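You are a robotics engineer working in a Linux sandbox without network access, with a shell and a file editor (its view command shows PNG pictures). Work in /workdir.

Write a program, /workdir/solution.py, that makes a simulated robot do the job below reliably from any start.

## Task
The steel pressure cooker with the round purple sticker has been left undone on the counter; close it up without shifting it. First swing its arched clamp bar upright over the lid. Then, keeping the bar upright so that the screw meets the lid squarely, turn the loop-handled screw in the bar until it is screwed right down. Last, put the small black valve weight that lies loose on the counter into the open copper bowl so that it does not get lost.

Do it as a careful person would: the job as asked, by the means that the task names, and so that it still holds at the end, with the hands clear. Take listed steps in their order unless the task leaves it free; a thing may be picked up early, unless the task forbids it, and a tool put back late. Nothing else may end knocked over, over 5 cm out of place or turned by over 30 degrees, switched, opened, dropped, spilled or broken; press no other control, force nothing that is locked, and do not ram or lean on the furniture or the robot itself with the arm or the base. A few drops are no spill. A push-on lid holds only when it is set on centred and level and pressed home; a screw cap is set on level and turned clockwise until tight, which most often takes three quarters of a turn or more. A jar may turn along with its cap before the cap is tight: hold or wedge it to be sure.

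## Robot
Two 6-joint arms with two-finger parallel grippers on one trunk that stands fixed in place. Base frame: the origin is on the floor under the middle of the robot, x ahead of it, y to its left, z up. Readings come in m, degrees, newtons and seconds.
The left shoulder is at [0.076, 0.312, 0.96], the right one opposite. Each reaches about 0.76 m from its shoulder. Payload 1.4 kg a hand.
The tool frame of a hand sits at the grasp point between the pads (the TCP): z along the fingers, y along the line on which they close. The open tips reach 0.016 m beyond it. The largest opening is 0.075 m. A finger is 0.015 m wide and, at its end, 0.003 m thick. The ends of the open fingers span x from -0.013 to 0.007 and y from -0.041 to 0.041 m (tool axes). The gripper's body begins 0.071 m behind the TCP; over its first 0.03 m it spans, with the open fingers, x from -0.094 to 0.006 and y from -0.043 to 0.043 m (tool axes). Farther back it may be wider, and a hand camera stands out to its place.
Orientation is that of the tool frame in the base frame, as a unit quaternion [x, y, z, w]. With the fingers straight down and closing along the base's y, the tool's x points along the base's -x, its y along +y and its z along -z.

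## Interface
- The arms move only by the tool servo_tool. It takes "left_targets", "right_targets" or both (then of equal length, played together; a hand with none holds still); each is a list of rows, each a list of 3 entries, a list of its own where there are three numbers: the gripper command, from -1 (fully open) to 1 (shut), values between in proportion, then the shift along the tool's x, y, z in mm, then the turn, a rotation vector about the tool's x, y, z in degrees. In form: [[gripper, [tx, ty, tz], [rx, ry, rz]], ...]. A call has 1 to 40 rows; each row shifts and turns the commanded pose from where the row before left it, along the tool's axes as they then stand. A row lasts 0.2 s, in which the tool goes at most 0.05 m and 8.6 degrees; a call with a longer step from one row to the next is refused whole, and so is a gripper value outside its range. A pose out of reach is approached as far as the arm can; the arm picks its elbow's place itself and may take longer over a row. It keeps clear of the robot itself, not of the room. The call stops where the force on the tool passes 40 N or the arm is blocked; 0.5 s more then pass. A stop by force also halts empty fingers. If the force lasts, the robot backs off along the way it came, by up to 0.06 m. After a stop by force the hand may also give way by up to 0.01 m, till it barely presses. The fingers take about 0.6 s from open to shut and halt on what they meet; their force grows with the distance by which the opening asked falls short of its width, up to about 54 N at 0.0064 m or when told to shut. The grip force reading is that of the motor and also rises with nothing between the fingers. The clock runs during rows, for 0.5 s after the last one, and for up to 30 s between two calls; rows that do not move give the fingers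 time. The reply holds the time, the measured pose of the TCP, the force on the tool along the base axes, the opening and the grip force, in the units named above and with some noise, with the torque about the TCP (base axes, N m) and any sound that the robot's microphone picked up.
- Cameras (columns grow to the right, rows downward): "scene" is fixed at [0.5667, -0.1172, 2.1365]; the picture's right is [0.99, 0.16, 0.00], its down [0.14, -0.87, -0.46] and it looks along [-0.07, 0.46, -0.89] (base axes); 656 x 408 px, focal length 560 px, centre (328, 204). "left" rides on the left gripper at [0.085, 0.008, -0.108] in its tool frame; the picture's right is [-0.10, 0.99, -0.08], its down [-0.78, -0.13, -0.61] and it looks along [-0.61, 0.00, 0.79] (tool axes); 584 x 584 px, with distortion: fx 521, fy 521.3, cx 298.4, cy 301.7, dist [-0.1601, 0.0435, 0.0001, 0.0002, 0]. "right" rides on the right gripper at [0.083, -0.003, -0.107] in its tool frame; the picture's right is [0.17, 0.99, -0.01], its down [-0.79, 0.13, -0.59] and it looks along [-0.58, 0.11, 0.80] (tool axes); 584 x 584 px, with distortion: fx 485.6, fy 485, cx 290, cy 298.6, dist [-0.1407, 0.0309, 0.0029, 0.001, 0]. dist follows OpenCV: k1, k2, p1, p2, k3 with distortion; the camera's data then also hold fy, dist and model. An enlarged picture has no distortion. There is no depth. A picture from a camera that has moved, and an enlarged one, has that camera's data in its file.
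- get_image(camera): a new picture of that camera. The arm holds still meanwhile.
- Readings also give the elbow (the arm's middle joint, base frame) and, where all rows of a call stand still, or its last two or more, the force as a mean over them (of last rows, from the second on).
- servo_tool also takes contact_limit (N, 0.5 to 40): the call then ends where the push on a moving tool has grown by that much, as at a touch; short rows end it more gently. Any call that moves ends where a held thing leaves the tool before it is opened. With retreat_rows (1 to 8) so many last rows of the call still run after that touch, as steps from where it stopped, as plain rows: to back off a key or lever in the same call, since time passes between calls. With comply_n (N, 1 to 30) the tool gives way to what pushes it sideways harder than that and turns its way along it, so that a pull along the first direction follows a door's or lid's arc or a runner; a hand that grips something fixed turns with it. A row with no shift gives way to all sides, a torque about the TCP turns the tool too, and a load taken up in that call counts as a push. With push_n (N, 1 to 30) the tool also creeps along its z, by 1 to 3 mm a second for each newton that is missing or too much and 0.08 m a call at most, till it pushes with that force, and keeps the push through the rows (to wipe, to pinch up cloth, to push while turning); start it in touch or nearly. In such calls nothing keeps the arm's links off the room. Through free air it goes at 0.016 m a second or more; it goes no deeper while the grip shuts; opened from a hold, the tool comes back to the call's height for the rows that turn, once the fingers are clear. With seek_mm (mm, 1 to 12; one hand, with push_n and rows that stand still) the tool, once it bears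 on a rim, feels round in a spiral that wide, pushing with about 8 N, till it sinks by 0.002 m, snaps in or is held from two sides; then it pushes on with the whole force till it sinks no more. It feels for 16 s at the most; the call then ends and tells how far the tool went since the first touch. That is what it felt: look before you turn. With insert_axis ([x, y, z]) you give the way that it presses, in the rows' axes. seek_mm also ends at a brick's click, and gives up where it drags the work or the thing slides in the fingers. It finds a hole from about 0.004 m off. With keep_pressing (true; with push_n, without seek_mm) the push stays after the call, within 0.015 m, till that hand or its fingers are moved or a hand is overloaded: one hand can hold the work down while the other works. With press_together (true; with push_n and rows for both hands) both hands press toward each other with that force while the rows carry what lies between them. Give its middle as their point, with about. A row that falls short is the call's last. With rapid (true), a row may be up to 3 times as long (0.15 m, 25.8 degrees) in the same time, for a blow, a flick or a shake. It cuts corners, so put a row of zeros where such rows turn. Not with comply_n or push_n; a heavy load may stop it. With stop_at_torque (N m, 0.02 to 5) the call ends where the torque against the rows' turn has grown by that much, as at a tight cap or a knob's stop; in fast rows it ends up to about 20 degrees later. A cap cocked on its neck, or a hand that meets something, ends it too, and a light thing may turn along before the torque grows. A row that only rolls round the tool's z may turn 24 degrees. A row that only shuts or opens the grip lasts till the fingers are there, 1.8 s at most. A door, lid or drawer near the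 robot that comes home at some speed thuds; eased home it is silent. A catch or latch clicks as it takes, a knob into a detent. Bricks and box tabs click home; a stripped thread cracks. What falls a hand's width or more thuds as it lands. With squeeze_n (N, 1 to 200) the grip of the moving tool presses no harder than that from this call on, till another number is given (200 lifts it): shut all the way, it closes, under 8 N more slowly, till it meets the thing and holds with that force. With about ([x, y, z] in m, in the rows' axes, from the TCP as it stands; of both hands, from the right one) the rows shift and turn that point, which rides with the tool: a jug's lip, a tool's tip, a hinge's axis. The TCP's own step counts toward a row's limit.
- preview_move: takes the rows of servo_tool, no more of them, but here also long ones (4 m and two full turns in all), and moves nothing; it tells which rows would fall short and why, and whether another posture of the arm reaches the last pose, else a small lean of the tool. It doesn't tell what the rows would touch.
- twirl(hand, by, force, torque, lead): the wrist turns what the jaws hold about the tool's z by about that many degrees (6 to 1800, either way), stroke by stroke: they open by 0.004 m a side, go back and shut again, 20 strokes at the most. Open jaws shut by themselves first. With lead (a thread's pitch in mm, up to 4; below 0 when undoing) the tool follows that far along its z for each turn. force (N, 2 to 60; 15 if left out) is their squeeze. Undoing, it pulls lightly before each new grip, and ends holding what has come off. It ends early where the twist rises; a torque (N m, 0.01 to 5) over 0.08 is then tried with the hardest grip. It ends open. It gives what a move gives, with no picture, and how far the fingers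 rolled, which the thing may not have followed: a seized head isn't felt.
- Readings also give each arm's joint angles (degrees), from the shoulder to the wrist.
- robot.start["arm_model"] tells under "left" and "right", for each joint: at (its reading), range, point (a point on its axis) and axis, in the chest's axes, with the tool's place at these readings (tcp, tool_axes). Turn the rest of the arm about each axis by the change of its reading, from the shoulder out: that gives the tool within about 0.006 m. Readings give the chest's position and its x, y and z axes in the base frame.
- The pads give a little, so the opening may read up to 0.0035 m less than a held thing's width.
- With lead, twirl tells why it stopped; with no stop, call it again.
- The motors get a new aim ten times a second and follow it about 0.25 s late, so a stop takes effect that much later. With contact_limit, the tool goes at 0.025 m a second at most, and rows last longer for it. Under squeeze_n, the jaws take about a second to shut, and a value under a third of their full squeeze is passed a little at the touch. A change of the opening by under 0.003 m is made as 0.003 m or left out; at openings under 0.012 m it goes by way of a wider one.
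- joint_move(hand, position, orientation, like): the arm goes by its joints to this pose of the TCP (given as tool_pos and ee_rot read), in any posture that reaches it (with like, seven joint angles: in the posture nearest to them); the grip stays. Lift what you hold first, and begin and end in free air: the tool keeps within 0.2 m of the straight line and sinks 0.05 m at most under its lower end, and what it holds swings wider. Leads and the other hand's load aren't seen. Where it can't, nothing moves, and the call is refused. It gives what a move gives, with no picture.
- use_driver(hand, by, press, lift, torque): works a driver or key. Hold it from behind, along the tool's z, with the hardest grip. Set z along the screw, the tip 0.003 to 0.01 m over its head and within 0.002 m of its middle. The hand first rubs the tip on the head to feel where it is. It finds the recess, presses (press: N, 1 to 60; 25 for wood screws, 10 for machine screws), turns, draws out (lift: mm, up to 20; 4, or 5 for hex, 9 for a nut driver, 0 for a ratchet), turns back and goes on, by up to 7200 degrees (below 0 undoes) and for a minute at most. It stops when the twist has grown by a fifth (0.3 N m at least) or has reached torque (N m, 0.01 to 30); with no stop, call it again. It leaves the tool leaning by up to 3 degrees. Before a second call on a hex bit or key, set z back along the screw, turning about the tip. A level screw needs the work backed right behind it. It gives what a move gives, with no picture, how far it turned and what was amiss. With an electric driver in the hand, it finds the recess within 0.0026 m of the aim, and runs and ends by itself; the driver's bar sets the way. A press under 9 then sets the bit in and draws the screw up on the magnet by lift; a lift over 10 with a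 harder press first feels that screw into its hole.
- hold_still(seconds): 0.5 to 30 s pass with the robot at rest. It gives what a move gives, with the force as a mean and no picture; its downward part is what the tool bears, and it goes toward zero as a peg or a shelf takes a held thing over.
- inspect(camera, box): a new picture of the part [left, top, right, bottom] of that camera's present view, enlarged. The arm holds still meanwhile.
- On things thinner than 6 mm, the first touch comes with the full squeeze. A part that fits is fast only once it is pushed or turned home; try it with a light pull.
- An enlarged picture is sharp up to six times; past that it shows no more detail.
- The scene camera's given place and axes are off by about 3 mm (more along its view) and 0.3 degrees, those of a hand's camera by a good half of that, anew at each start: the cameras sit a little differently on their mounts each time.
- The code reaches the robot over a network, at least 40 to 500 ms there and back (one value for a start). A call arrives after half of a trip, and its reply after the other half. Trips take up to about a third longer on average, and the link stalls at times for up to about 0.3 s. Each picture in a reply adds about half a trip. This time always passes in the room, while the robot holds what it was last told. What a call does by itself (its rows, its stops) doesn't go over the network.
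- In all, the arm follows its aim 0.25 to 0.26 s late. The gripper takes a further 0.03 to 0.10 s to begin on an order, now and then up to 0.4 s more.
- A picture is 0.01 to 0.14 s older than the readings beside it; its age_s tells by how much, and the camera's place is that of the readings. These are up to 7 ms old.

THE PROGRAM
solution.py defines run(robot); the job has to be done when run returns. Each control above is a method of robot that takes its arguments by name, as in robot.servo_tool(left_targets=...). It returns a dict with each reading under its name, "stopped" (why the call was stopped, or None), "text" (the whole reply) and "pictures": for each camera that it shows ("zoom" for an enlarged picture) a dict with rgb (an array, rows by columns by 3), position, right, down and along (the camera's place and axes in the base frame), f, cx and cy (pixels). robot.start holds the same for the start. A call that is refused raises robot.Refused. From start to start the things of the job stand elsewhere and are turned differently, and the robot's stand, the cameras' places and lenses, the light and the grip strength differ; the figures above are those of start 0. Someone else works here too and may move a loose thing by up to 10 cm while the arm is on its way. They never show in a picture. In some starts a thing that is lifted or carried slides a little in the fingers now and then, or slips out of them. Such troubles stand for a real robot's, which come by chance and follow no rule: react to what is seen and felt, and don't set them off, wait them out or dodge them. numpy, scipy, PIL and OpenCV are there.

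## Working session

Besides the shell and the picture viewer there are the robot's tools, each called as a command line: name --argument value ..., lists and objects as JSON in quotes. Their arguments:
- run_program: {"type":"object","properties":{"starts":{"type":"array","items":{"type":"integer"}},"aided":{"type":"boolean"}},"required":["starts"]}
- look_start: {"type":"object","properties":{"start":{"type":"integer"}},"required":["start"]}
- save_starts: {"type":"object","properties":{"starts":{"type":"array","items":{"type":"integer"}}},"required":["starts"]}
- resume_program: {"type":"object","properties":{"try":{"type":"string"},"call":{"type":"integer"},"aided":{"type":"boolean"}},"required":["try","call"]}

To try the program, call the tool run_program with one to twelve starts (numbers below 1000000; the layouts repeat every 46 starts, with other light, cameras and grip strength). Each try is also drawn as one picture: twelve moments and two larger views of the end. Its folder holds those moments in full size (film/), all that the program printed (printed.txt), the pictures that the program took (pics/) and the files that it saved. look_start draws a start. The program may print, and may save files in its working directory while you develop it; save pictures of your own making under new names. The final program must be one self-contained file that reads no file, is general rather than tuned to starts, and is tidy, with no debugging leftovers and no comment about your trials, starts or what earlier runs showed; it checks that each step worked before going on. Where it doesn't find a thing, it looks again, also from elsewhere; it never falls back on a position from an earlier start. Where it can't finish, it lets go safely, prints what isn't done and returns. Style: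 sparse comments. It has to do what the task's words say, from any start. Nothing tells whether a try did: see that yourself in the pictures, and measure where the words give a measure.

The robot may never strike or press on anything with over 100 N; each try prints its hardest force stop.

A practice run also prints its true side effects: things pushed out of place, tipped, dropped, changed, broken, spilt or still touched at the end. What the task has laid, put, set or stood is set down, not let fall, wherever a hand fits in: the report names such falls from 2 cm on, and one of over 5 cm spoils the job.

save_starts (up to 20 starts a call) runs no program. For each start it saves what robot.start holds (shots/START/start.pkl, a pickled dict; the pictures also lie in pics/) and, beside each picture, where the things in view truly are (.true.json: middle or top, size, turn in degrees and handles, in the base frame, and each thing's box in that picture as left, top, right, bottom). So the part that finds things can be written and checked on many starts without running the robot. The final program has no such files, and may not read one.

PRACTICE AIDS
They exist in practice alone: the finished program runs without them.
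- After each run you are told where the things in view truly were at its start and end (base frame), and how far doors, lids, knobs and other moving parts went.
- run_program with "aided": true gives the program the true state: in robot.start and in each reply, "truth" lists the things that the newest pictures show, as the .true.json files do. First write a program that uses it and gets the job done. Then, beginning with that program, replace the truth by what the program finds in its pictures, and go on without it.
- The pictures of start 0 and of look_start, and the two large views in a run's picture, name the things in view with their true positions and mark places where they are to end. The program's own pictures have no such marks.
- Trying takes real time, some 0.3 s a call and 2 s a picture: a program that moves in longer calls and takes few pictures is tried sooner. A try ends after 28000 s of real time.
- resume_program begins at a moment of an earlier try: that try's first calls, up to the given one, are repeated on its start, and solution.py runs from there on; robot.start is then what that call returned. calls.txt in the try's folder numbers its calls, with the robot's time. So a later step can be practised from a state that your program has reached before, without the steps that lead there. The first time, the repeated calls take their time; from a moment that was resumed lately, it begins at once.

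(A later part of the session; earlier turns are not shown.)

View /workdir/tmp/a.png

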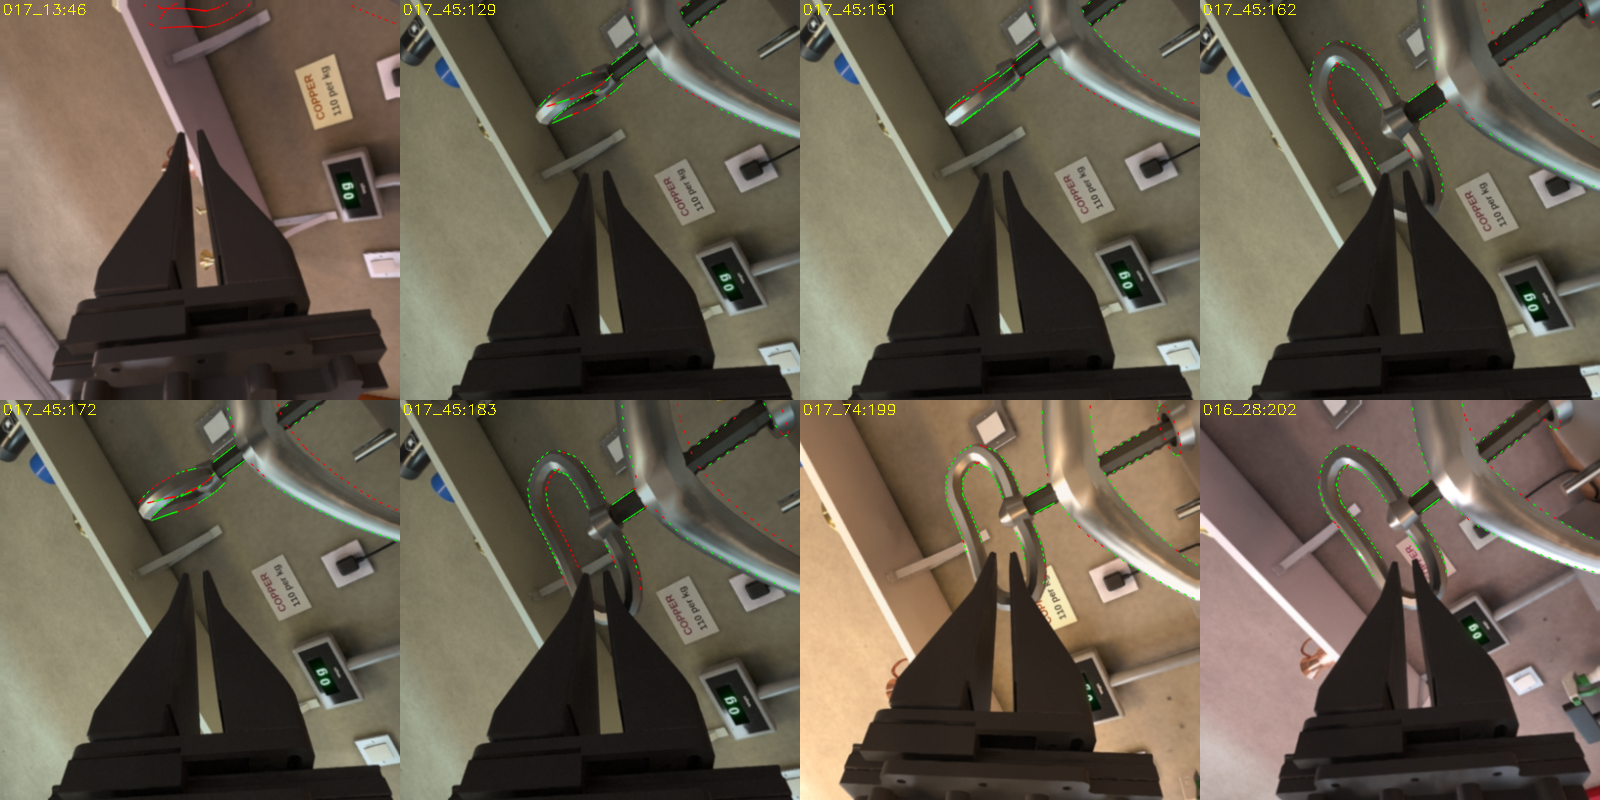

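```bash
cd /workdir/dev; cat mk.sh; wc -l src/*; cat src/a_geom.py src/b_arm.py
```

```text
#!/bin/bash
# mk.sh final | mk.sh "swing=1,squeeze=3"
cd /workdir/dev; cat src/{a_geom,b_arm,c_view,d_model,e_find,f_plan,g_job}.py > ../solution.py
[ "$1" = final ] || { echo "OPT=dict($1)"; cat src/z_spy.py; } >> ../solution.py
python3 -m py_compile ../solution.py && wc -l ../solution.py
   88 src/a_geom.py
  195 src/b_arm.py
  228 src/c_view.py
  187 src/d_model.py
  126 src/e_find.py
  148 src/f_plan.py
  341 src/g_job.py
   77 src/z_spy.py
 1390 total
"""Close the pressure cooker and put its valve weight into the copper bowl."""
from contextlib import suppress
from itertools import product
from typing import NamedTuple

import cv2
import numpy as np
from scipy.optimize import minimize
from scipy.spatial.distance import cdist
from scipy.spatial.transform import Rotation

X, Y, UP = np.eye(3)
SIDES = {"left": 1, "right": -1}


class Failed(Exception):
    pass


# ---------------------------------------------------------------- geometry

def unit(v):
    v = np.asarray(v, float)
    return v / np.maximum(np.linalg.norm(v, axis=-1, keepdims=True), 1e-12)


def length(v):
    return np.linalg.norm(v, axis=-1)


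def turn(axis, degrees):
    return cv2.Rodrigues(axis * np.radians(degrees))[0]


def heading(degrees):
    a = np.radians(degrees)
    return np.stack([np.cos(a), np.sin(a), np.zeros_like(a)], -1)


def bearing(v):
    return np.degrees(np.arctan2(v[1], v[0]))


def wrap(angle, period=360):
    return (angle + period / 2) % period - period / 2


def attitude(yaw, pitch, roll=0):
    """Tool axes for fingers that point along yaw and dip by pitch."""
    return turn(UP, yaw) @ turn(Y, 90 + pitch) @ turn(UP, roll)


def backed_off(pose, distance):
    return pose[0] - distance * pose[1][:, 2], pose[1]


def raised(pose, height):
    return pose[0] + height * UP, pose[1]


def between(start, end, step, angle):
    """Poses on the straight way from start to end."""
    shift, spin = end[0] - start[0], Rotation.from_matrix(start[1].T @ end[1]).as_rotvec(degrees=True)
    count = int(np.ceil(max(length(shift) / step, length(spin) / angle, 1)))
    return [(start[0] + part * shift, start[1] @ turn(spin, part)) for part in np.arange(1, count + 1) / count]


def resample(points, spacing):
    points = np.asarray(points, float)
    run = np.r_[0, np.cumsum(length(np.diff(points[:, :3], axis=0)))]
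    at = np.linspace(0, run[-1], max(2, int(run[-1] / spacing) + 1))
    return np.column_stack([np.interp(at, run, column) for column in points.T])


def shortfall(value, wanted, tolerated):
    return (max(0, wanted - value) / tolerated)**2


def cheapest(cost, *ranges):
    """The lowest cost on a grid, polished by a local search, and where it lies."""
    steps = np.diag([values[1] - values[0] for values in ranges]) / 2
    results = [minimize(lambda x: cost(*x), start, method="Nelder-Mead",
                        options=dict(initial_simplex=np.r_[[start], start + steps], maxfev=200))
               for start in sorted(product(*ranges), key=lambda x: cost(*x))[:3]]
    best = min(results, key=lambda result: result.fun)
    return best.fun, best.x


# ---------------------------------------------------------------- arms

JOINT_LOW = np.array([-148, -88, 2, -88, 2, -118])
JOINT_HIGH = np.array([173, 118, 175, 88, 178, 118])
UPPER_ARM, FOREARM, WRIST_LINK, ELBOW_CRANK = 0.264, 0.2522, 0.074, 13.76
WRIST_TO_TCP = np.array([0.044, 0, 0.1663])
TIP = np.array([0.001, 0, 0.016])
MAX_GAP = 0.075
FOLDED = [-45, 110, 50, 90, 0]
NO_ERROR = np.zeros(6)
ERROR_SPREAD = np.array([0.009, 0.009, 0.009, 2.2, 2.2, 2.2])


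def arm_root(side):
    return np.array([0.06, 0.3 * SIDES[side], 0.96])


def solve_arm(side, pos, axes):
    """Joint angles for a tool pose, and the reach that is left over."""
    sign = SIDES[side]
    wrist = pos - axes @ WRIST_TO_TCP - arm_root(side)
    swing = bearing(wrist)
    ahead, across, fingers = heading(swing), heading(swing + 90), axes[:, 2]
    dip = np.arctan2(fingers @ ahead, fingers[2]) % (2 * np.pi)
    yaw = np.degrees(np.arcsin(np.clip(fingers @ across, -1, 1)))
    unrolled = ahead * np.cos(dip) - UP * np.sin(dip)
    roll = np.degrees(np.arctan2(-unrolled @ axes[:, 1], unrolled @ axes[:, 0]))
    out = wrist @ ahead - 0.02 - WRIST_LINK * np.sin(dip)
    high = wrist[2] - WRIST_LINK * np.cos(dip)
    span = np.hypot(out, high)
    bend = np.arccos(np.clip((span**2 - UPPER_ARM**2 - FOREARM**2) / (2 * UPPER_ARM * FOREARM), -1, 0.99))
    shoulder = np.degrees(np.arctan2(out, high)
                          - np.arctan2(FOREARM * np.sin(bend), UPPER_ARM + FOREARM * np.cos(bend)))
    elbow = np.degrees(bend) + ELBOW_CRANK
    joints = [-sign * swing, shoulder, elbow, np.degrees(dip) - shoulder - elbow, 90 + sign * yaw, -sign * roll]
    return np.array(joints), UPPER_ARM + FOREARM - span


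def place_arm(side, joints):
    """The tool pose at these joint angles, and the arm's corners from the shoulder to the wrist."""
    sign = SIDES[side]
    plane, dip = turn(UP, -sign * joints[0]), sum(joints[1:4])
    links = (UPPER_ARM, joints[1]), (FOREARM, joints[1] + joints[2] - ELBOW_CRANK), (WRIST_LINK, dip)
    corners = arm_root(side) + np.cumsum([0.02 * X] + [size * turn(Y, a)[:, 2] for size, a in links], 0) @ plane.T
    axes = plane @ turn(Y, dip) @ turn(X, sign * (90 - joints[4])) @ turn(UP, -sign * joints[5])
    return (corners[-1] + axes @ WRIST_TO_TCP, axes), corners


def reachable(side, poses, spare=0.004, margin=4):
    for pos, axes in poses:
        joints, left_over = solve_arm(side, pos, axes)
        if left_over < spare or np.any(joints < JOINT_LOW + margin) or np.any(joints > JOINT_HIGH - margin):
            return False
    return True


def nearest_pose(side, pos, axes):
    for _ in range(4):
        (reached, axes), _ = place_arm(side, np.clip(solve_arm(side, pos, axes)[0], JOINT_LOW, JOINT_HIGH))
    return reached, axes


def joint_route(side, postures):
    return [place_arm(side, joints)[0] for start, end in zip(postures, postures[1:])
            for joints in np.linspace(start, end, int(np.abs(end - start).max() / 4) + 2)[1:]]


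def arm_points(side, pose):
    return resample(place_arm(side, solve_arm(side, *pose)[0])[1], 0.03)


FINGER = np.vstack([resample(edge, 0.005) for edge in (
    [(0.006, 0, 0.016), (0.007, 0, -0.07)],
    [(0.006, 0.003, 0.016), (0.007, 0.008, 0), (0.007, 0.017, -0.03), (0.007, 0.036, -0.066)],
    [(-0.004, 0, 0.016), (-0.04, 0, -0.04), (-0.09, 0, -0.064)],
    [(-0.004, 0.003, 0.016), (-0.04, 0.015, -0.04), (-0.09, 0.015, -0.064)])])
PALM = np.array(list(product(np.linspace(-0.094, 0.006, 6), np.linspace(-0.045, 0.045, 6), (-0.071, -0.1))))
BARREL = np.array([(-0.044, 0, z) + 0.032 * heading(a) for a in range(0, 360, 45) for z in (-0.13, -0.165, -0.2)])
CUBE = np.array(list(product((-1, 0, 1), repeat=3)))
CAMERA = np.r_[0.012 * CUBE @ turn(Y, 38) + (0.093, 0, -0.118), resample([(0, 0, -0.12), (0.08, 0, -0.12)], 0.015)]
BODY, BALL = np.vstack([PALM, BARREL, CAMERA]), unit(CUBE)


def finger_points(gap):
    finger = FINGER + Y * gap / 2
    return np.r_[finger, finger * (1, -1, 1)]


def hand_points(gap):
    return np.r_[finger_points(gap), BODY]


def hand_parts(pose, gap):
    """The fingers and the hand's body, each as a convex cloud of points."""
    return [pose[0] + part @ pose[1].T for part in (*np.split(finger_points(gap), 2), PALM, BARREL)]


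class Arm:
    """One arm. Its readings are off by error (a shift and a turn), and its soft joints trail their aim by lead."""

    def __init__(self, robot, side):
        self.robot, self.side = robot, side
        self.read(robot.start)
        self.aim, self.grip = self.reading, -1.0
        self.error, self.doubt, self.lead = NO_ERROR, 1.0, np.zeros(3)

    def read(self, reply):
        self.reading = (np.array(reply[f"{self.side}_tool_pos"]),
                        Rotation.from_quat(reply[f"{self.side}_ee_rot"]).as_matrix())
        self.gap, self.joints = reply[f"{self.side}_finger_gap"], list(reply[f"{self.side}_joint angles"])

    def truly(self, pose):
        return pose[0] + self.error[:3], turn(self.error[3:], 1) @ pose[1]

    def as_read(self, pose):
        return pose[0] - self.error[:3], turn(self.error[3:], -1) @ pose[1]

    @property
    def pose(self):
        return self.truly(self.reading)

    @property
    def posture(self):
        return solve_arm(self.side, *self.aim)[0]

    @property
    def holding(self):
        return self.grip == 1 and self.gap > 0.01

    def reaches(self, poses, spare=0.006, margin=4):
        return reachable(self.side, map(self.as_read, poses), spare, margin)

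    def strain(self, pose):
        """A cost that grows as the pose nears the end of the arm's reach or of a joint's range."""
        joints, left_over = solve_arm(self.side, *self.as_read(pose))
        margin = np.minimum(joints - JOINT_LOW, JOINT_HIGH - joints).min()
        return shortfall(left_over, 0.025, 0.012) + shortfall(left_over, 0.005, 0.002) + shortfall(margin, 10, 2)

    def anchor(self):
        """Rows are steps from an aim that the robot doesn't tell; a move by the joints sets that aim."""
        pos, axes = self.aim
        with suppress(self.robot.Refused):
            self.read(self.robot.joint_move(hand=self.side, position=pos.tolist(), like=self.joints,
                                            orientation=Rotation.from_matrix(axes).as_quat().tolist()))

    def send(self, rows, **options):
        """Tells whether the rows were run to their end."""
        reply = self.robot.servo_tool(**{f"{self.side}_targets": rows}, **options)
        self.read(reply)
        if not reply["stopped"] and "out of reach" not in reply["text"]:
            return True
        self.aim = self.reading
        if reply["stopped"]:
            self.lead = np.zeros(3)
            raise Failed(reply["stopped"])
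        return False

    def follow(self, poses, step=0.035):
        goals = [(pos + self.lead, axes) for pos, axes in map(self.as_read, poses)]
        while goals:
            aims = [self.aim]
            for goal in goals:
                for pose in between(aims[-1], goal, step, 7):
                    aims += between(aims[-1], nearest_pose(self.side, *pose), 0.045, 8)
            rows = [[self.grip, ((end[0] - start[0]) @ start[1] * 1000).tolist(),
                     Rotation.from_matrix(start[1].T @ end[1]).as_rotvec(degrees=True).tolist()]
                    for start, end in zip(aims, aims[1:])]
            self.aim = aims[-1]
            if all(self.send(rows[first:first + 40]) for first in range(0, len(rows), 40)):
                return
            del goals[:1 + np.argmin([length(pos - self.reading[0]) for pos, _ in goals])]

    def take(self, *postures):
        self.lead, self.doubt = np.zeros(3), 1.0
        self.follow(map(self.truly, joint_route(self.side, np.array([self.posture, *postures]))))

    def track(self, poses, step=0.006):
        for pose in poses:
            self.follow([pose], step)
            self.lead = np.clip(0.2 * self.lead + 0.8 * (self.aim[0] - self.reading[0]), -0.014, 0.014)

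    def settle(self, pose, step=0.008):
        for _ in range(4):
            self.track([pose], step)
            if length(self.pose[0] - pose[0]) < 0.0025:
                break

    def jaws(self, gap, squeeze=200):
        self.grip = float(1 - 2 * gap / MAX_GAP)
        for _ in range(3):
            with suppress(Failed):
                self.send([[self.grip, [0, 0, 0], [0, 0, 0]]] * 2, squeeze_n=squeeze)
                return
```

```bash
cd /workdir/dev; cat src/c_view.py src/d_model.py
```

```text
# ---------------------------------------------------------------- pictures

EDGE_LEVEL = 0.035


class View:
    """A pinhole picture with its edges. A hand's camera also knows the TCP that it rides on."""

    def __init__(self, rgb, eye, axes, focal, centre, tcp=None):
        self.rgb, self.eye, self.axes, self.focal, self.centre, self.tcp = rgb, eye, axes, focal, centre, tcp
        tones = cv2.GaussianBlur(np.log(rgb.astype(np.float32) + 25), (0, 0), 0.9)
        tones = tones @ np.float32([[0.33, 1, 0.5], [0.33, 0, -1], [0.33, -1, 0.5]])
        slope = (cv2.Sobel(tones, -1, 1, 0) + 1j * cv2.Sobel(tones, -1, 0, 1)) / 8
        self.edges = (slope**2).sum(-1).astype(np.complex64)
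        self.clear = np.pad(np.ones(np.subtract(self.edges.shape, 6), bool), 3)

    @classmethod
    def of(cls, picture, tcp=None):
        rgb, focal, centre = np.asarray(picture["rgb"], np.uint8), picture["f"], (picture["cx"], picture["cy"])
        if "dist" in picture:
            lens = lens_matrix(focal, centre)
            lens[1, 1], focal, centre = picture["fy"], 0.65 * focal, 0.7 * np.array(centre)
            maps = cv2.initUndistortRectifyMap(lens, np.array(picture["dist"], float), None, lens_matrix(focal, centre),
                                               [int(0.7 * n) for n in rgb.shape[1::-1]], cv2.CV_32FC1)
            rgb = cv2.remap(cv2.GaussianBlur(rgb, (0, 0), 0.6), *maps, cv2.INTER_LINEAR, borderMode=cv2.BORDER_REPLICATE)
        axes = np.column_stack([picture[key] for key in ("right", "down", "along")])
        return cls(rgb, np.array(picture["position"], float), axes, focal, centre, tcp)

    def from_above(self, middle, half_size, pixel):
        """The same picture as a camera would take it that looks straight down."""
        axes, focal = np.diag([1.0, -1, -1]), (self.eye[2] - middle[2]) / pixel
        centre = (np.array(half_size) - ((middle - self.eye) @ axes)[:2]) / pixel
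        warp = lens_matrix(focal, centre) @ axes @ self.axes @ np.linalg.inv(lens_matrix(self.focal, self.centre))
        rgb = cv2.warpPerspective(self.rgb, warp, [int(2 * h / pixel) for h in half_size],
                                  flags=cv2.INTER_CUBIC, borderMode=cv2.BORDER_REPLICATE)
        return View(rgb, self.eye, axes, focal, centre)

    def place(self, error):
        """The camera's true place, given the shift and turn by which the hand's readings are off."""
        if self.tcp is None or error is None:
            return self.eye, self.axes
        spin = turn(error[3:], 1)
        return self.tcp + error[:3] + spin @ (self.eye - self.tcp), spin @ self.axes

    def project(self, points, error=None):
        """Pixels, as column + 1j * row."""
        eye, axes = self.place(error)
        x, y, z = ((points - eye) @ axes).T
        return complex(*self.centre) + self.focal * (x + 1j * y) / np.maximum(z, 1e-3)

    def on_level(self, pixel, height, error=None):
        eye, axes = self.place(error)
        offset = (pixel - complex(*self.centre)) / self.focal
        ray = axes @ [offset.real, offset.imag, 1]
        return eye + ray * (height - eye[2]) / ray[2]

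    def at(self, image, pixels):
        rows, columns = self.clear.shape
        return image[np.int32(np.clip(pixels.imag + 0.5, 0, rows - 1)), np.int32(np.clip(pixels.real + 0.5, 0, columns - 1))]

    def hide(self, points):
        pixels, mask = self.project(points), np.zeros(self.clear.shape, np.uint8)
        cv2.fillConvexPoly(mask, cv2.convexHull(np.int32(np.clip(np.c_[pixels.real, pixels.imag], -9e3, 9e3))), 1)
        self.clear &= cv2.dilate(mask, np.ones((11, 11))) == 0
        self.edges *= self.clear

    def trace(self, model, error=None):
        """The model's outline in the picture, and its normals."""
        points, tangents, facing = model.outline(self.place(error)[0])
        pixels = self.project(points, error)
        along = self.project(points + 1e-4 * tangents, error) - pixels
        return pixels, 1j * along / (abs(along) + 1e-12), facing & self.at(self.clear, pixels)

    def contrast(self, pixels, normals, offsets):
        at = pixels[:, None] + normals[:, None] * offsets
        edges = cv2.remap(self.edges[..., None].view(np.float32), np.float32(at.real), np.float32(at.imag),
                          cv2.INTER_LINEAR).view(np.complex64)[..., 0]
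        return np.maximum((edges * normals[:, None].conj()**2).real - 0.6 * abs(edges), 0) * 2.5

    def match(self, model, error=None):
        """How well an edge backs each point of the outline, from 0 to 1."""
        pixels, normals, shown = self.trace(model, error)
        return self.nearby_edges(pixels, normals, 1.2)[1] * shown, shown

    def nearby_edges(self, pixels, normals, width):
        offsets = np.linspace(-3, 3, 31) * width
        contrast = self.contrast(pixels, normals, offsets)
        middle = contrast[:, 1:-1]
        peaks = (middle >= contrast[:, :-2]) & (middle > contrast[:, 2:])
        odds = peaks * middle / (middle + EDGE_LEVEL**2) * np.exp(-0.5 * (offsets[1:-1] / width)**2)
        return odds @ offsets[1:-1] / (odds.sum(1) + 1e-9), odds.max(1)

    def directions(self, blur):
        field = self.edges / (abs(self.edges) + EDGE_LEVEL**2)
        return cv2.GaussianBlur(field[..., None].view(np.float32), (0, 0), blur).view(np.complex64)[..., 0]

    def agreement(self, field, model, error=None):
        pixels, normals, shown = self.trace(model, error)
        return (self.at(field, pixels) / normals**2).real @ shown / np.sqrt(shown.sum() + 10)

    def likeliest(self, field, models, count, differ):
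        ranked, kept = sorted(models, key=lambda model: -self.agreement(field, model)), []
        while ranked and len(kept) < count:
            kept.append(ranked[0])
            ranked = [model for model in ranked if differ(model, kept[-1])]
        return kept

    def best_shift(self, field, model, error, reach):
        """The shift in the picture, within reach pixels, that lays the outline along the most edges."""
        pixels, normals, shown = self.trace(model, error)
        padded, size = np.pad(field, reach), 2 * reach + 1
        score = np.zeros((reach + 1, reach + 1))
        for pixel, normal in zip(np.round(pixels[shown]), normals[shown].astype(np.complex64)):
            row, column = int(pixel.imag), int(pixel.real)
            score += (padded[row:row + size:2, column:column + size:2] / normal**2).real
        row, column = np.unravel_index(score.argmax(), score.shape)
        return score.max(), complex(2 * column - reach, 2 * row - reach)

    def circles(self, radii, count):
        """The best round outlines, as (pixel, radius, roundness)."""
        field, scores = self.directions(0.5), []
        for radius in radii:
            span = np.arange(-int(radius) - 3, int(radius) + 4)
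            grid = span + 1j * span[:, None]
            ring = np.exp(-(abs(grid) - radius)**2)
            ring = ring / ring.sum() * np.exp(2j * np.angle(grid))
            scores.append(cv2.filter2D(field.real, -1, ring.real) + cv2.filter2D(field.imag, -1, ring.imag))
        best, which = np.max(scores, 0), np.argmax(scores, 0)
        rows, columns = np.nonzero(best == cv2.dilate(best, np.ones((7, 7))))
        return [(columns[i] + 1j * rows[i], radii[which[rows[i], columns[i]]], best[rows[i], columns[i]])
                for i in np.argsort(-best[rows, columns])[:count]]


def lens_matrix(focal, centre):
    return np.array([[focal, 0, centre[0]], [0, focal, centre[1]], [0, 0, 1]], float)


def box_around(picture, middle, radius):
    x, y, depth = ((middle - picture["position"]) @ picture[key] for key in ("right", "down", "along"))
    size, scale = np.shape(picture["rgb"])[1::-1], picture["f"] / max(depth, 0.05)
    half = min(radius * scale, min(size) / 2)
    centre = np.clip([picture["cx"] + x * scale, picture["cy"] + y * scale], half, np.subtract(size, half))
    return [int(edge) for edge in np.r_[centre - half, centre + half]]


def refine(model, spread, views, error=NO_ERROR, error_spread=NO_ERROR, likely_error=NO_ERROR):
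    """Draw a model's outline onto the edges; the spreads tell how freely each number may change."""
    first, spread = np.r_[model, likely_error], np.r_[spread, error_spread]
    steps = np.diag(spread)[spread > 0]
    change = (np.r_[model, error] - first)[spread > 0] / spread[spread > 0]

    def split(values):
        return type(model)(*values[:-6]), values[-6:]

    for width in (3, 2.5, 2, 2, 1.5, 1.5, 1, 1):
        values = first + change @ steps
        normal, pull = np.eye(len(steps)), -change
        for view in views:
            pixels, normals, shown = view.trace(*split(values))
            gaps, trust = view.nearby_edges(pixels, normals, width)
            slopes = np.array([((view.trace(*split(values + 0.01 * step))[0] - pixels) * normals.conj()).real * 100
                               for step in steps])
            weighted = slopes * trust * shown / (3 * width)**2
            normal, pull = normal + weighted @ slopes.T, pull + weighted @ gaps
        change = change + np.linalg.solve(normal, pull)
    return split(first + change @ steps)


def support(model, view, error=None):
    backed, shown = view.match(model, error)
    return backed.sum() / max(shown.sum(), 0.3 * len(shown))


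def best_fit(models, spread, view, reach, keep=3):
    """The best of these guesses, each slid over the fixed camera's picture."""
    field, ranked = view.directions(1.5), []
    for model in models:
        score, shift = view.best_shift(field, model, None, reach)
        middle = model.middle
        x, y, _ = view.on_level(view.project(middle) + shift, middle[2]) - middle
        ranked.append((score, model._replace(x=model.x + x, y=model.y + y)))
    fits = [refine(model, spread, [view])[0] for _, model in sorted(ranked)[-keep:]]
    return max(fits, key=lambda model: support(model, view))


def hand_error(model, view, likely, spread):
    """How far the hand's readings are off, from where its camera sees a thing whose place is known."""
    field, ranked = view.directions(1.5), []
    depth = (model.middle - view.eye) @ view.axes[:, 2]
    reach = int(view.focal * np.hypot(3.5 * spread[0] / depth, 2.5 * np.radians(spread[3])))
    for draw in np.random.default_rng(0).normal(size=(60, 6)):
        error = likely + draw * spread
        for stage in range(2):
            if stage == 0:
                shift = view.project(model.middle, likely) - view.project(model.middle, error)
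            else:
                score, shift = view.best_shift(field, model, error, reach)
            error[:3] -= view.axes @ [shift.real, shift.imag, 0] * depth / view.focal
        ranked.append((score, tuple(error)))
    guesses = [likely] + [error for _, error in sorted(ranked)[-8:]]
    fits = [refine(model, np.zeros(len(model)), [view], error, spread, likely)[1] for error in guesses]
    return max(fits, key=lambda error: support(model, view, error) - 0.002 * length((error - likely) / spread)**2)


def ring(middle, radius, count=40):
    angles = np.arange(count) * 360 / count
    return middle + radius * heading(angles), heading(angles + 90), np.ones(count, bool)


def rod(knots, spacing=0.004):
    """Points and tangents along a rod in the y-z plane; a knot is y, z and the half widths in and across that plane."""
    rows = resample(np.c_[np.zeros(len(knots)), knots], spacing)
    return np.c_[(rows[1:] + rows[:-1]) / 2, unit(np.diff(rows[:, :3], axis=0))]


def rod_outline(rods, origin, frame, scale, eye):
    middle, tangents = origin + scale * rods[:, :3] @ frame.T, rods[:, 5:] @ frame.T
    aside = np.cross(tangents, unit(middle - eye))
    facing, aside = length(aside) > 0.35, unit(aside)
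    across = (aside @ frame[:, 0])**2
    aside *= scale * np.sqrt(rods[:, 3]**2 * (1 - across) + rods[:, 4]**2 * across)[:, None]
    return np.r_[middle + aside, middle - aside], np.r_[tangents, tangents], np.r_[facing, facing]


def joined(*outlines):
    return [np.concatenate(parts) for parts in zip(*outlines)]


# ---------------------------------------------------------------- the cooker's shape
# Lengths are in m at scale 1, from the middle of the hinge, with the screw right down.

BAR = [(0, 0.1136, 0.012, 0.0106), (0.02, 0.1091, 0.0111, 0.0096), (0.04, 0.1002, 0.0093, 0.0084),
       (0.06, 0.0888, 0.0075, 0.0065), (0.082, 0.0728, 0.0061, 0.0052)]
STRAP = [(0.0862, -0.012, 0.0017, 0.0078), (0.0867, 0.081, 0.0017, 0.0078)]
LOOP = [(0.009, 0.1436), (0.0184, 0.1435), (0.032, 0.146), (0.0406, 0.1531), (0.0406, 0.161), (0.0356, 0.1689),
        (0.0248, 0.173), (0.012, 0.1721), (0, 0.1717)]
ROD_RADIUS, LID_RADIUS, LID_HEIGHT, CUP_RADIUS, CUP_HEIGHT = 0.0045, 0.0619, 0.0521, 0.0109, 0.0713
LOOP_HEIGHT, BOSS_HEIGHT, HINGE_HEIGHT, COUNTER_HEIGHT = 0.158, 0.144, 0.0924, 0.9
BOWL_WALL = resample([(-0.048, 0.043), (-0.034, 0.0515), (-0.018, 0.0545), (-0.004, 0.056)], 0.002)
THREAD_PITCH, SHUT_ANGLE = 0.00496, 8


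def mirrored(rods):
    return np.r_[rods, rods * [1, -1, 1, 1, 1, 1, -1, 1]]


YOKE_RODS = mirrored(np.r_[rod(BAR)[1:], rod(STRAP, 0.006)])
SCREW_RODS = mirrored(rod([(y, z, ROD_RADIUS, ROD_RADIUS) for y, z in LOOP], 0.0028))


class Cooker(NamedTuple):
    """The bar tilts toward yaw; the loop is turned anticlockwise from the bar and lifted by the thread."""
    x: float
    y: float
    rise: float
    scale: float
    yaw: float
    tilt: float
    loop: float
    lift: float

    @property
    def hinge(self):
        return np.array([self.x, self.y, self.counter + HINGE_HEIGHT * self.scale])

    @property
    def counter(self):
        return COUNTER_HEIGHT * self.scale + self.rise

    @property
    def middle(self):
        return self.point(0.13, self.tilt)

    def frame(self, tilt):
        return turn(UP, self.yaw) @ turn(Y, tilt)

    def point(self, height, tilt=0):
        return self.hinge + self.scale * height * self.frame(tilt)[:, 2]

    @property
    def unscrewed(self):
        return 360 * self.lift / THREAD_PITCH

    @property
    def seat(self):
        """The loop's angle once the screw is down."""
        return self.loop - self.unscrewed

    def seated_at(self, rough_seat):
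        """The rough seat tells the half turns that are left (in doubt, fewer), the loop's angle the rest."""
        left = self.loop - rough_seat - 30
        left += wrap(self.loop - SHUT_ANGLE - left, 180)
        return self._replace(lift=(left if left > -22 else left % 180) * THREAD_PITCH / 360)

    def facing(self, yaw):
        """An upright bar looks the same from both sides."""
        if self.tilt < 3 and abs(wrap(self.yaw - yaw)) > 90:
            return self._replace(yaw=self.yaw + 180, tilt=-self.tilt)
        return self

    def pot_clearance(self, points):
        local = (points - self.hinge) / self.scale
        radius, height = length(local[:, :2]), local[:, 2]
        return self.scale * np.maximum(radius - np.interp(height, [0, 0.04], [0.08, 0.064]),
                                       height - np.interp(radius, [0.04, 0.064], [0.085, 0.055])).min()

    def clearance(self, points):
        local = (points - self.hinge) @ self.frame(self.tilt) / self.scale
        loop = (SCREW_RODS[::3, :3] + self.lift * UP) @ turn(UP, -self.loop)
        return min(self.pot_clearance(points), cdist(local, np.r_[YOKE_RODS[::2, :3], loop]).min() - 0.01)

    def lid_outline(self, eye):
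        rim, tangents, _ = ring(self.point(LID_HEIGHT), LID_RADIUS * self.scale, 70)
        facing = np.sum(unit(eye - rim) * (UP + 0.5 * np.cross(tangents, UP)), axis=1) > 0
        return joined((rim, tangents, facing), ring(self.point(CUP_HEIGHT), CUP_RADIUS * self.scale, 14))

    def yoke_outline(self, eye):
        heights = np.r_[np.linspace(0.127, 0.136 + self.lift, 9), np.linspace(0.083, 0.097, 5)]
        spindle = np.array([(0, 0, z, ROD_RADIUS, ROD_RADIUS, 0, 0, 1) for z in heights])
        return rod_outline(np.r_[spindle, YOKE_RODS], self.hinge, self.frame(self.tilt), self.scale, eye)

    def outline(self, eye):
        frame = self.frame(self.tilt) @ turn(UP, self.loop)
        return joined(rod_outline(SCREW_RODS, self.point(self.lift, self.tilt), frame, self.scale, eye),
                      self.yoke_outline(eye), self.lid_outline(eye))


class Lid(Cooker):
    outline = Cooker.lid_outline


class Yoke(Cooker):
    outline = Cooker.yoke_outline


def through_disc(points, eye, middle, radius):
    crossing = points + (eye - points) * ((middle[2] - points[:, 2]) / (eye[2] - points[:, 2]))[:, None]
    return length(crossing - middle) < radius


class Weight(NamedTuple):
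    """A stem with a wider head; it leans toward yaw when it has fallen over."""
    x: float
    y: float
    floor: float
    scale: float
    yaw: float = 0.0
    lean: float = 0.0

    @property
    def middle(self):
        return np.array([self.x, self.y, self.floor + 0.0095 * self.scale])

    @property
    def frame(self):
        return turn(UP, self.yaw) @ turn(Y, self.lean)

    @property
    def head(self):
        return self.middle + 0.0065 * self.scale * self.frame[:, 2]

    def moved_to(self, place):
        return self._replace(x=place[0], y=place[1])

    def outline(self, eye):
        eye, parts = (eye - self.middle) @ self.frame / self.scale, []
        for height, radius, slope in ((0.0095, 0.0088, 0.3), (0.0035, 0.0105, 0.3), (-0.0095, 0.0077, 0)):
            points, tangents, _ = ring(height * UP, radius, 32)
            on_flank = np.sum((eye - points) * (np.cross(tangents, UP) + slope * UP), axis=1) > 0
            parts.append((points, tangents, on_flank | ((eye[2] > height) == (height > 0.009))))
        aside = 0.0077 * unit(np.cross(UP, eye))
        stem = np.array([height * UP + sign * aside for height in np.linspace(-0.0085, 0.0015, 7) for sign in (1, -1)])
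        points, tangents, facing = joined(*parts, (stem, np.tile(UP, (14, 1)), np.ones(14, bool)))
        hidden = (points[:, 2] < 0.003) & (eye[2] > 0.004) & through_disc(points, eye, 0.0035 * UP, 0.0105)
        return self.middle + self.scale * points @ self.frame.T, tangents @ self.frame.T, facing & ~hidden


class Bowl(NamedTuple):
    """The rim is a little oval, by stretch along x and by shear along the diagonal."""
    x: float
    y: float
    floor: float
    scale: float
    stretch: float = 0.0
    shear: float = 0.0

    @property
    def middle(self):
        return np.array([self.x, self.y, self.floor + 0.049 * self.scale])

    def headroom(self, points, margin):
        """How far these points may sink before they come within margin of the bowl or the counter."""
        radii = self.scale * np.array([0.039, 0.048, 0.055, 0.06, 0.061]) + margin * np.array([-1, -1, -1, 1, 1])
        heights = self.scale * np.interp(length((points - self.middle)[:, :2]), radii, [0.002, 0.016, 0.05, 0.05, 0])
        return (points[:, 2] - self.floor - heights - margin).min()

    def wall_outline(self, eye, side):
        depths, radii = self.scale * BOWL_WALL.T
        view = eye - self.middle
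        cosine = (radii + np.gradient(radii, depths) * (view[2] - depths)) / length(view[:2])
        around = bearing(view) + side * np.degrees(np.arccos(cosine.clip(-1, 1)))
        points = self.middle + depths[:, None] * UP + radii[:, None] * heading(around)
        return points, unit(np.gradient(points, axis=0)), abs(cosine) < 0.9

    def outline(self, eye):
        rim, tangents, _ = ring(self.middle, 0.058 * self.scale, 90)
        near = np.sum((eye - rim) * (rim - self.middle), axis=1) > 0
        base, along, _ = ring(self.middle - 0.047 * self.scale * UP, 0.0415 * self.scale, 60)
        above = eye[2] > self.middle[2]
        points, tangents, facing = joined((rim, tangents, near | above), self.wall_outline(eye, 1), self.wall_outline(eye, -1),
                                          (base, along, above & through_disc(base, eye, self.middle, 0.054 * self.scale)))
        oval = np.array([[self.stretch, self.shear, 0], [self.shear, -self.stretch, 0], [0, 0, 0]])
        return points + (points - self.middle) @ oval, tangents, facing
```

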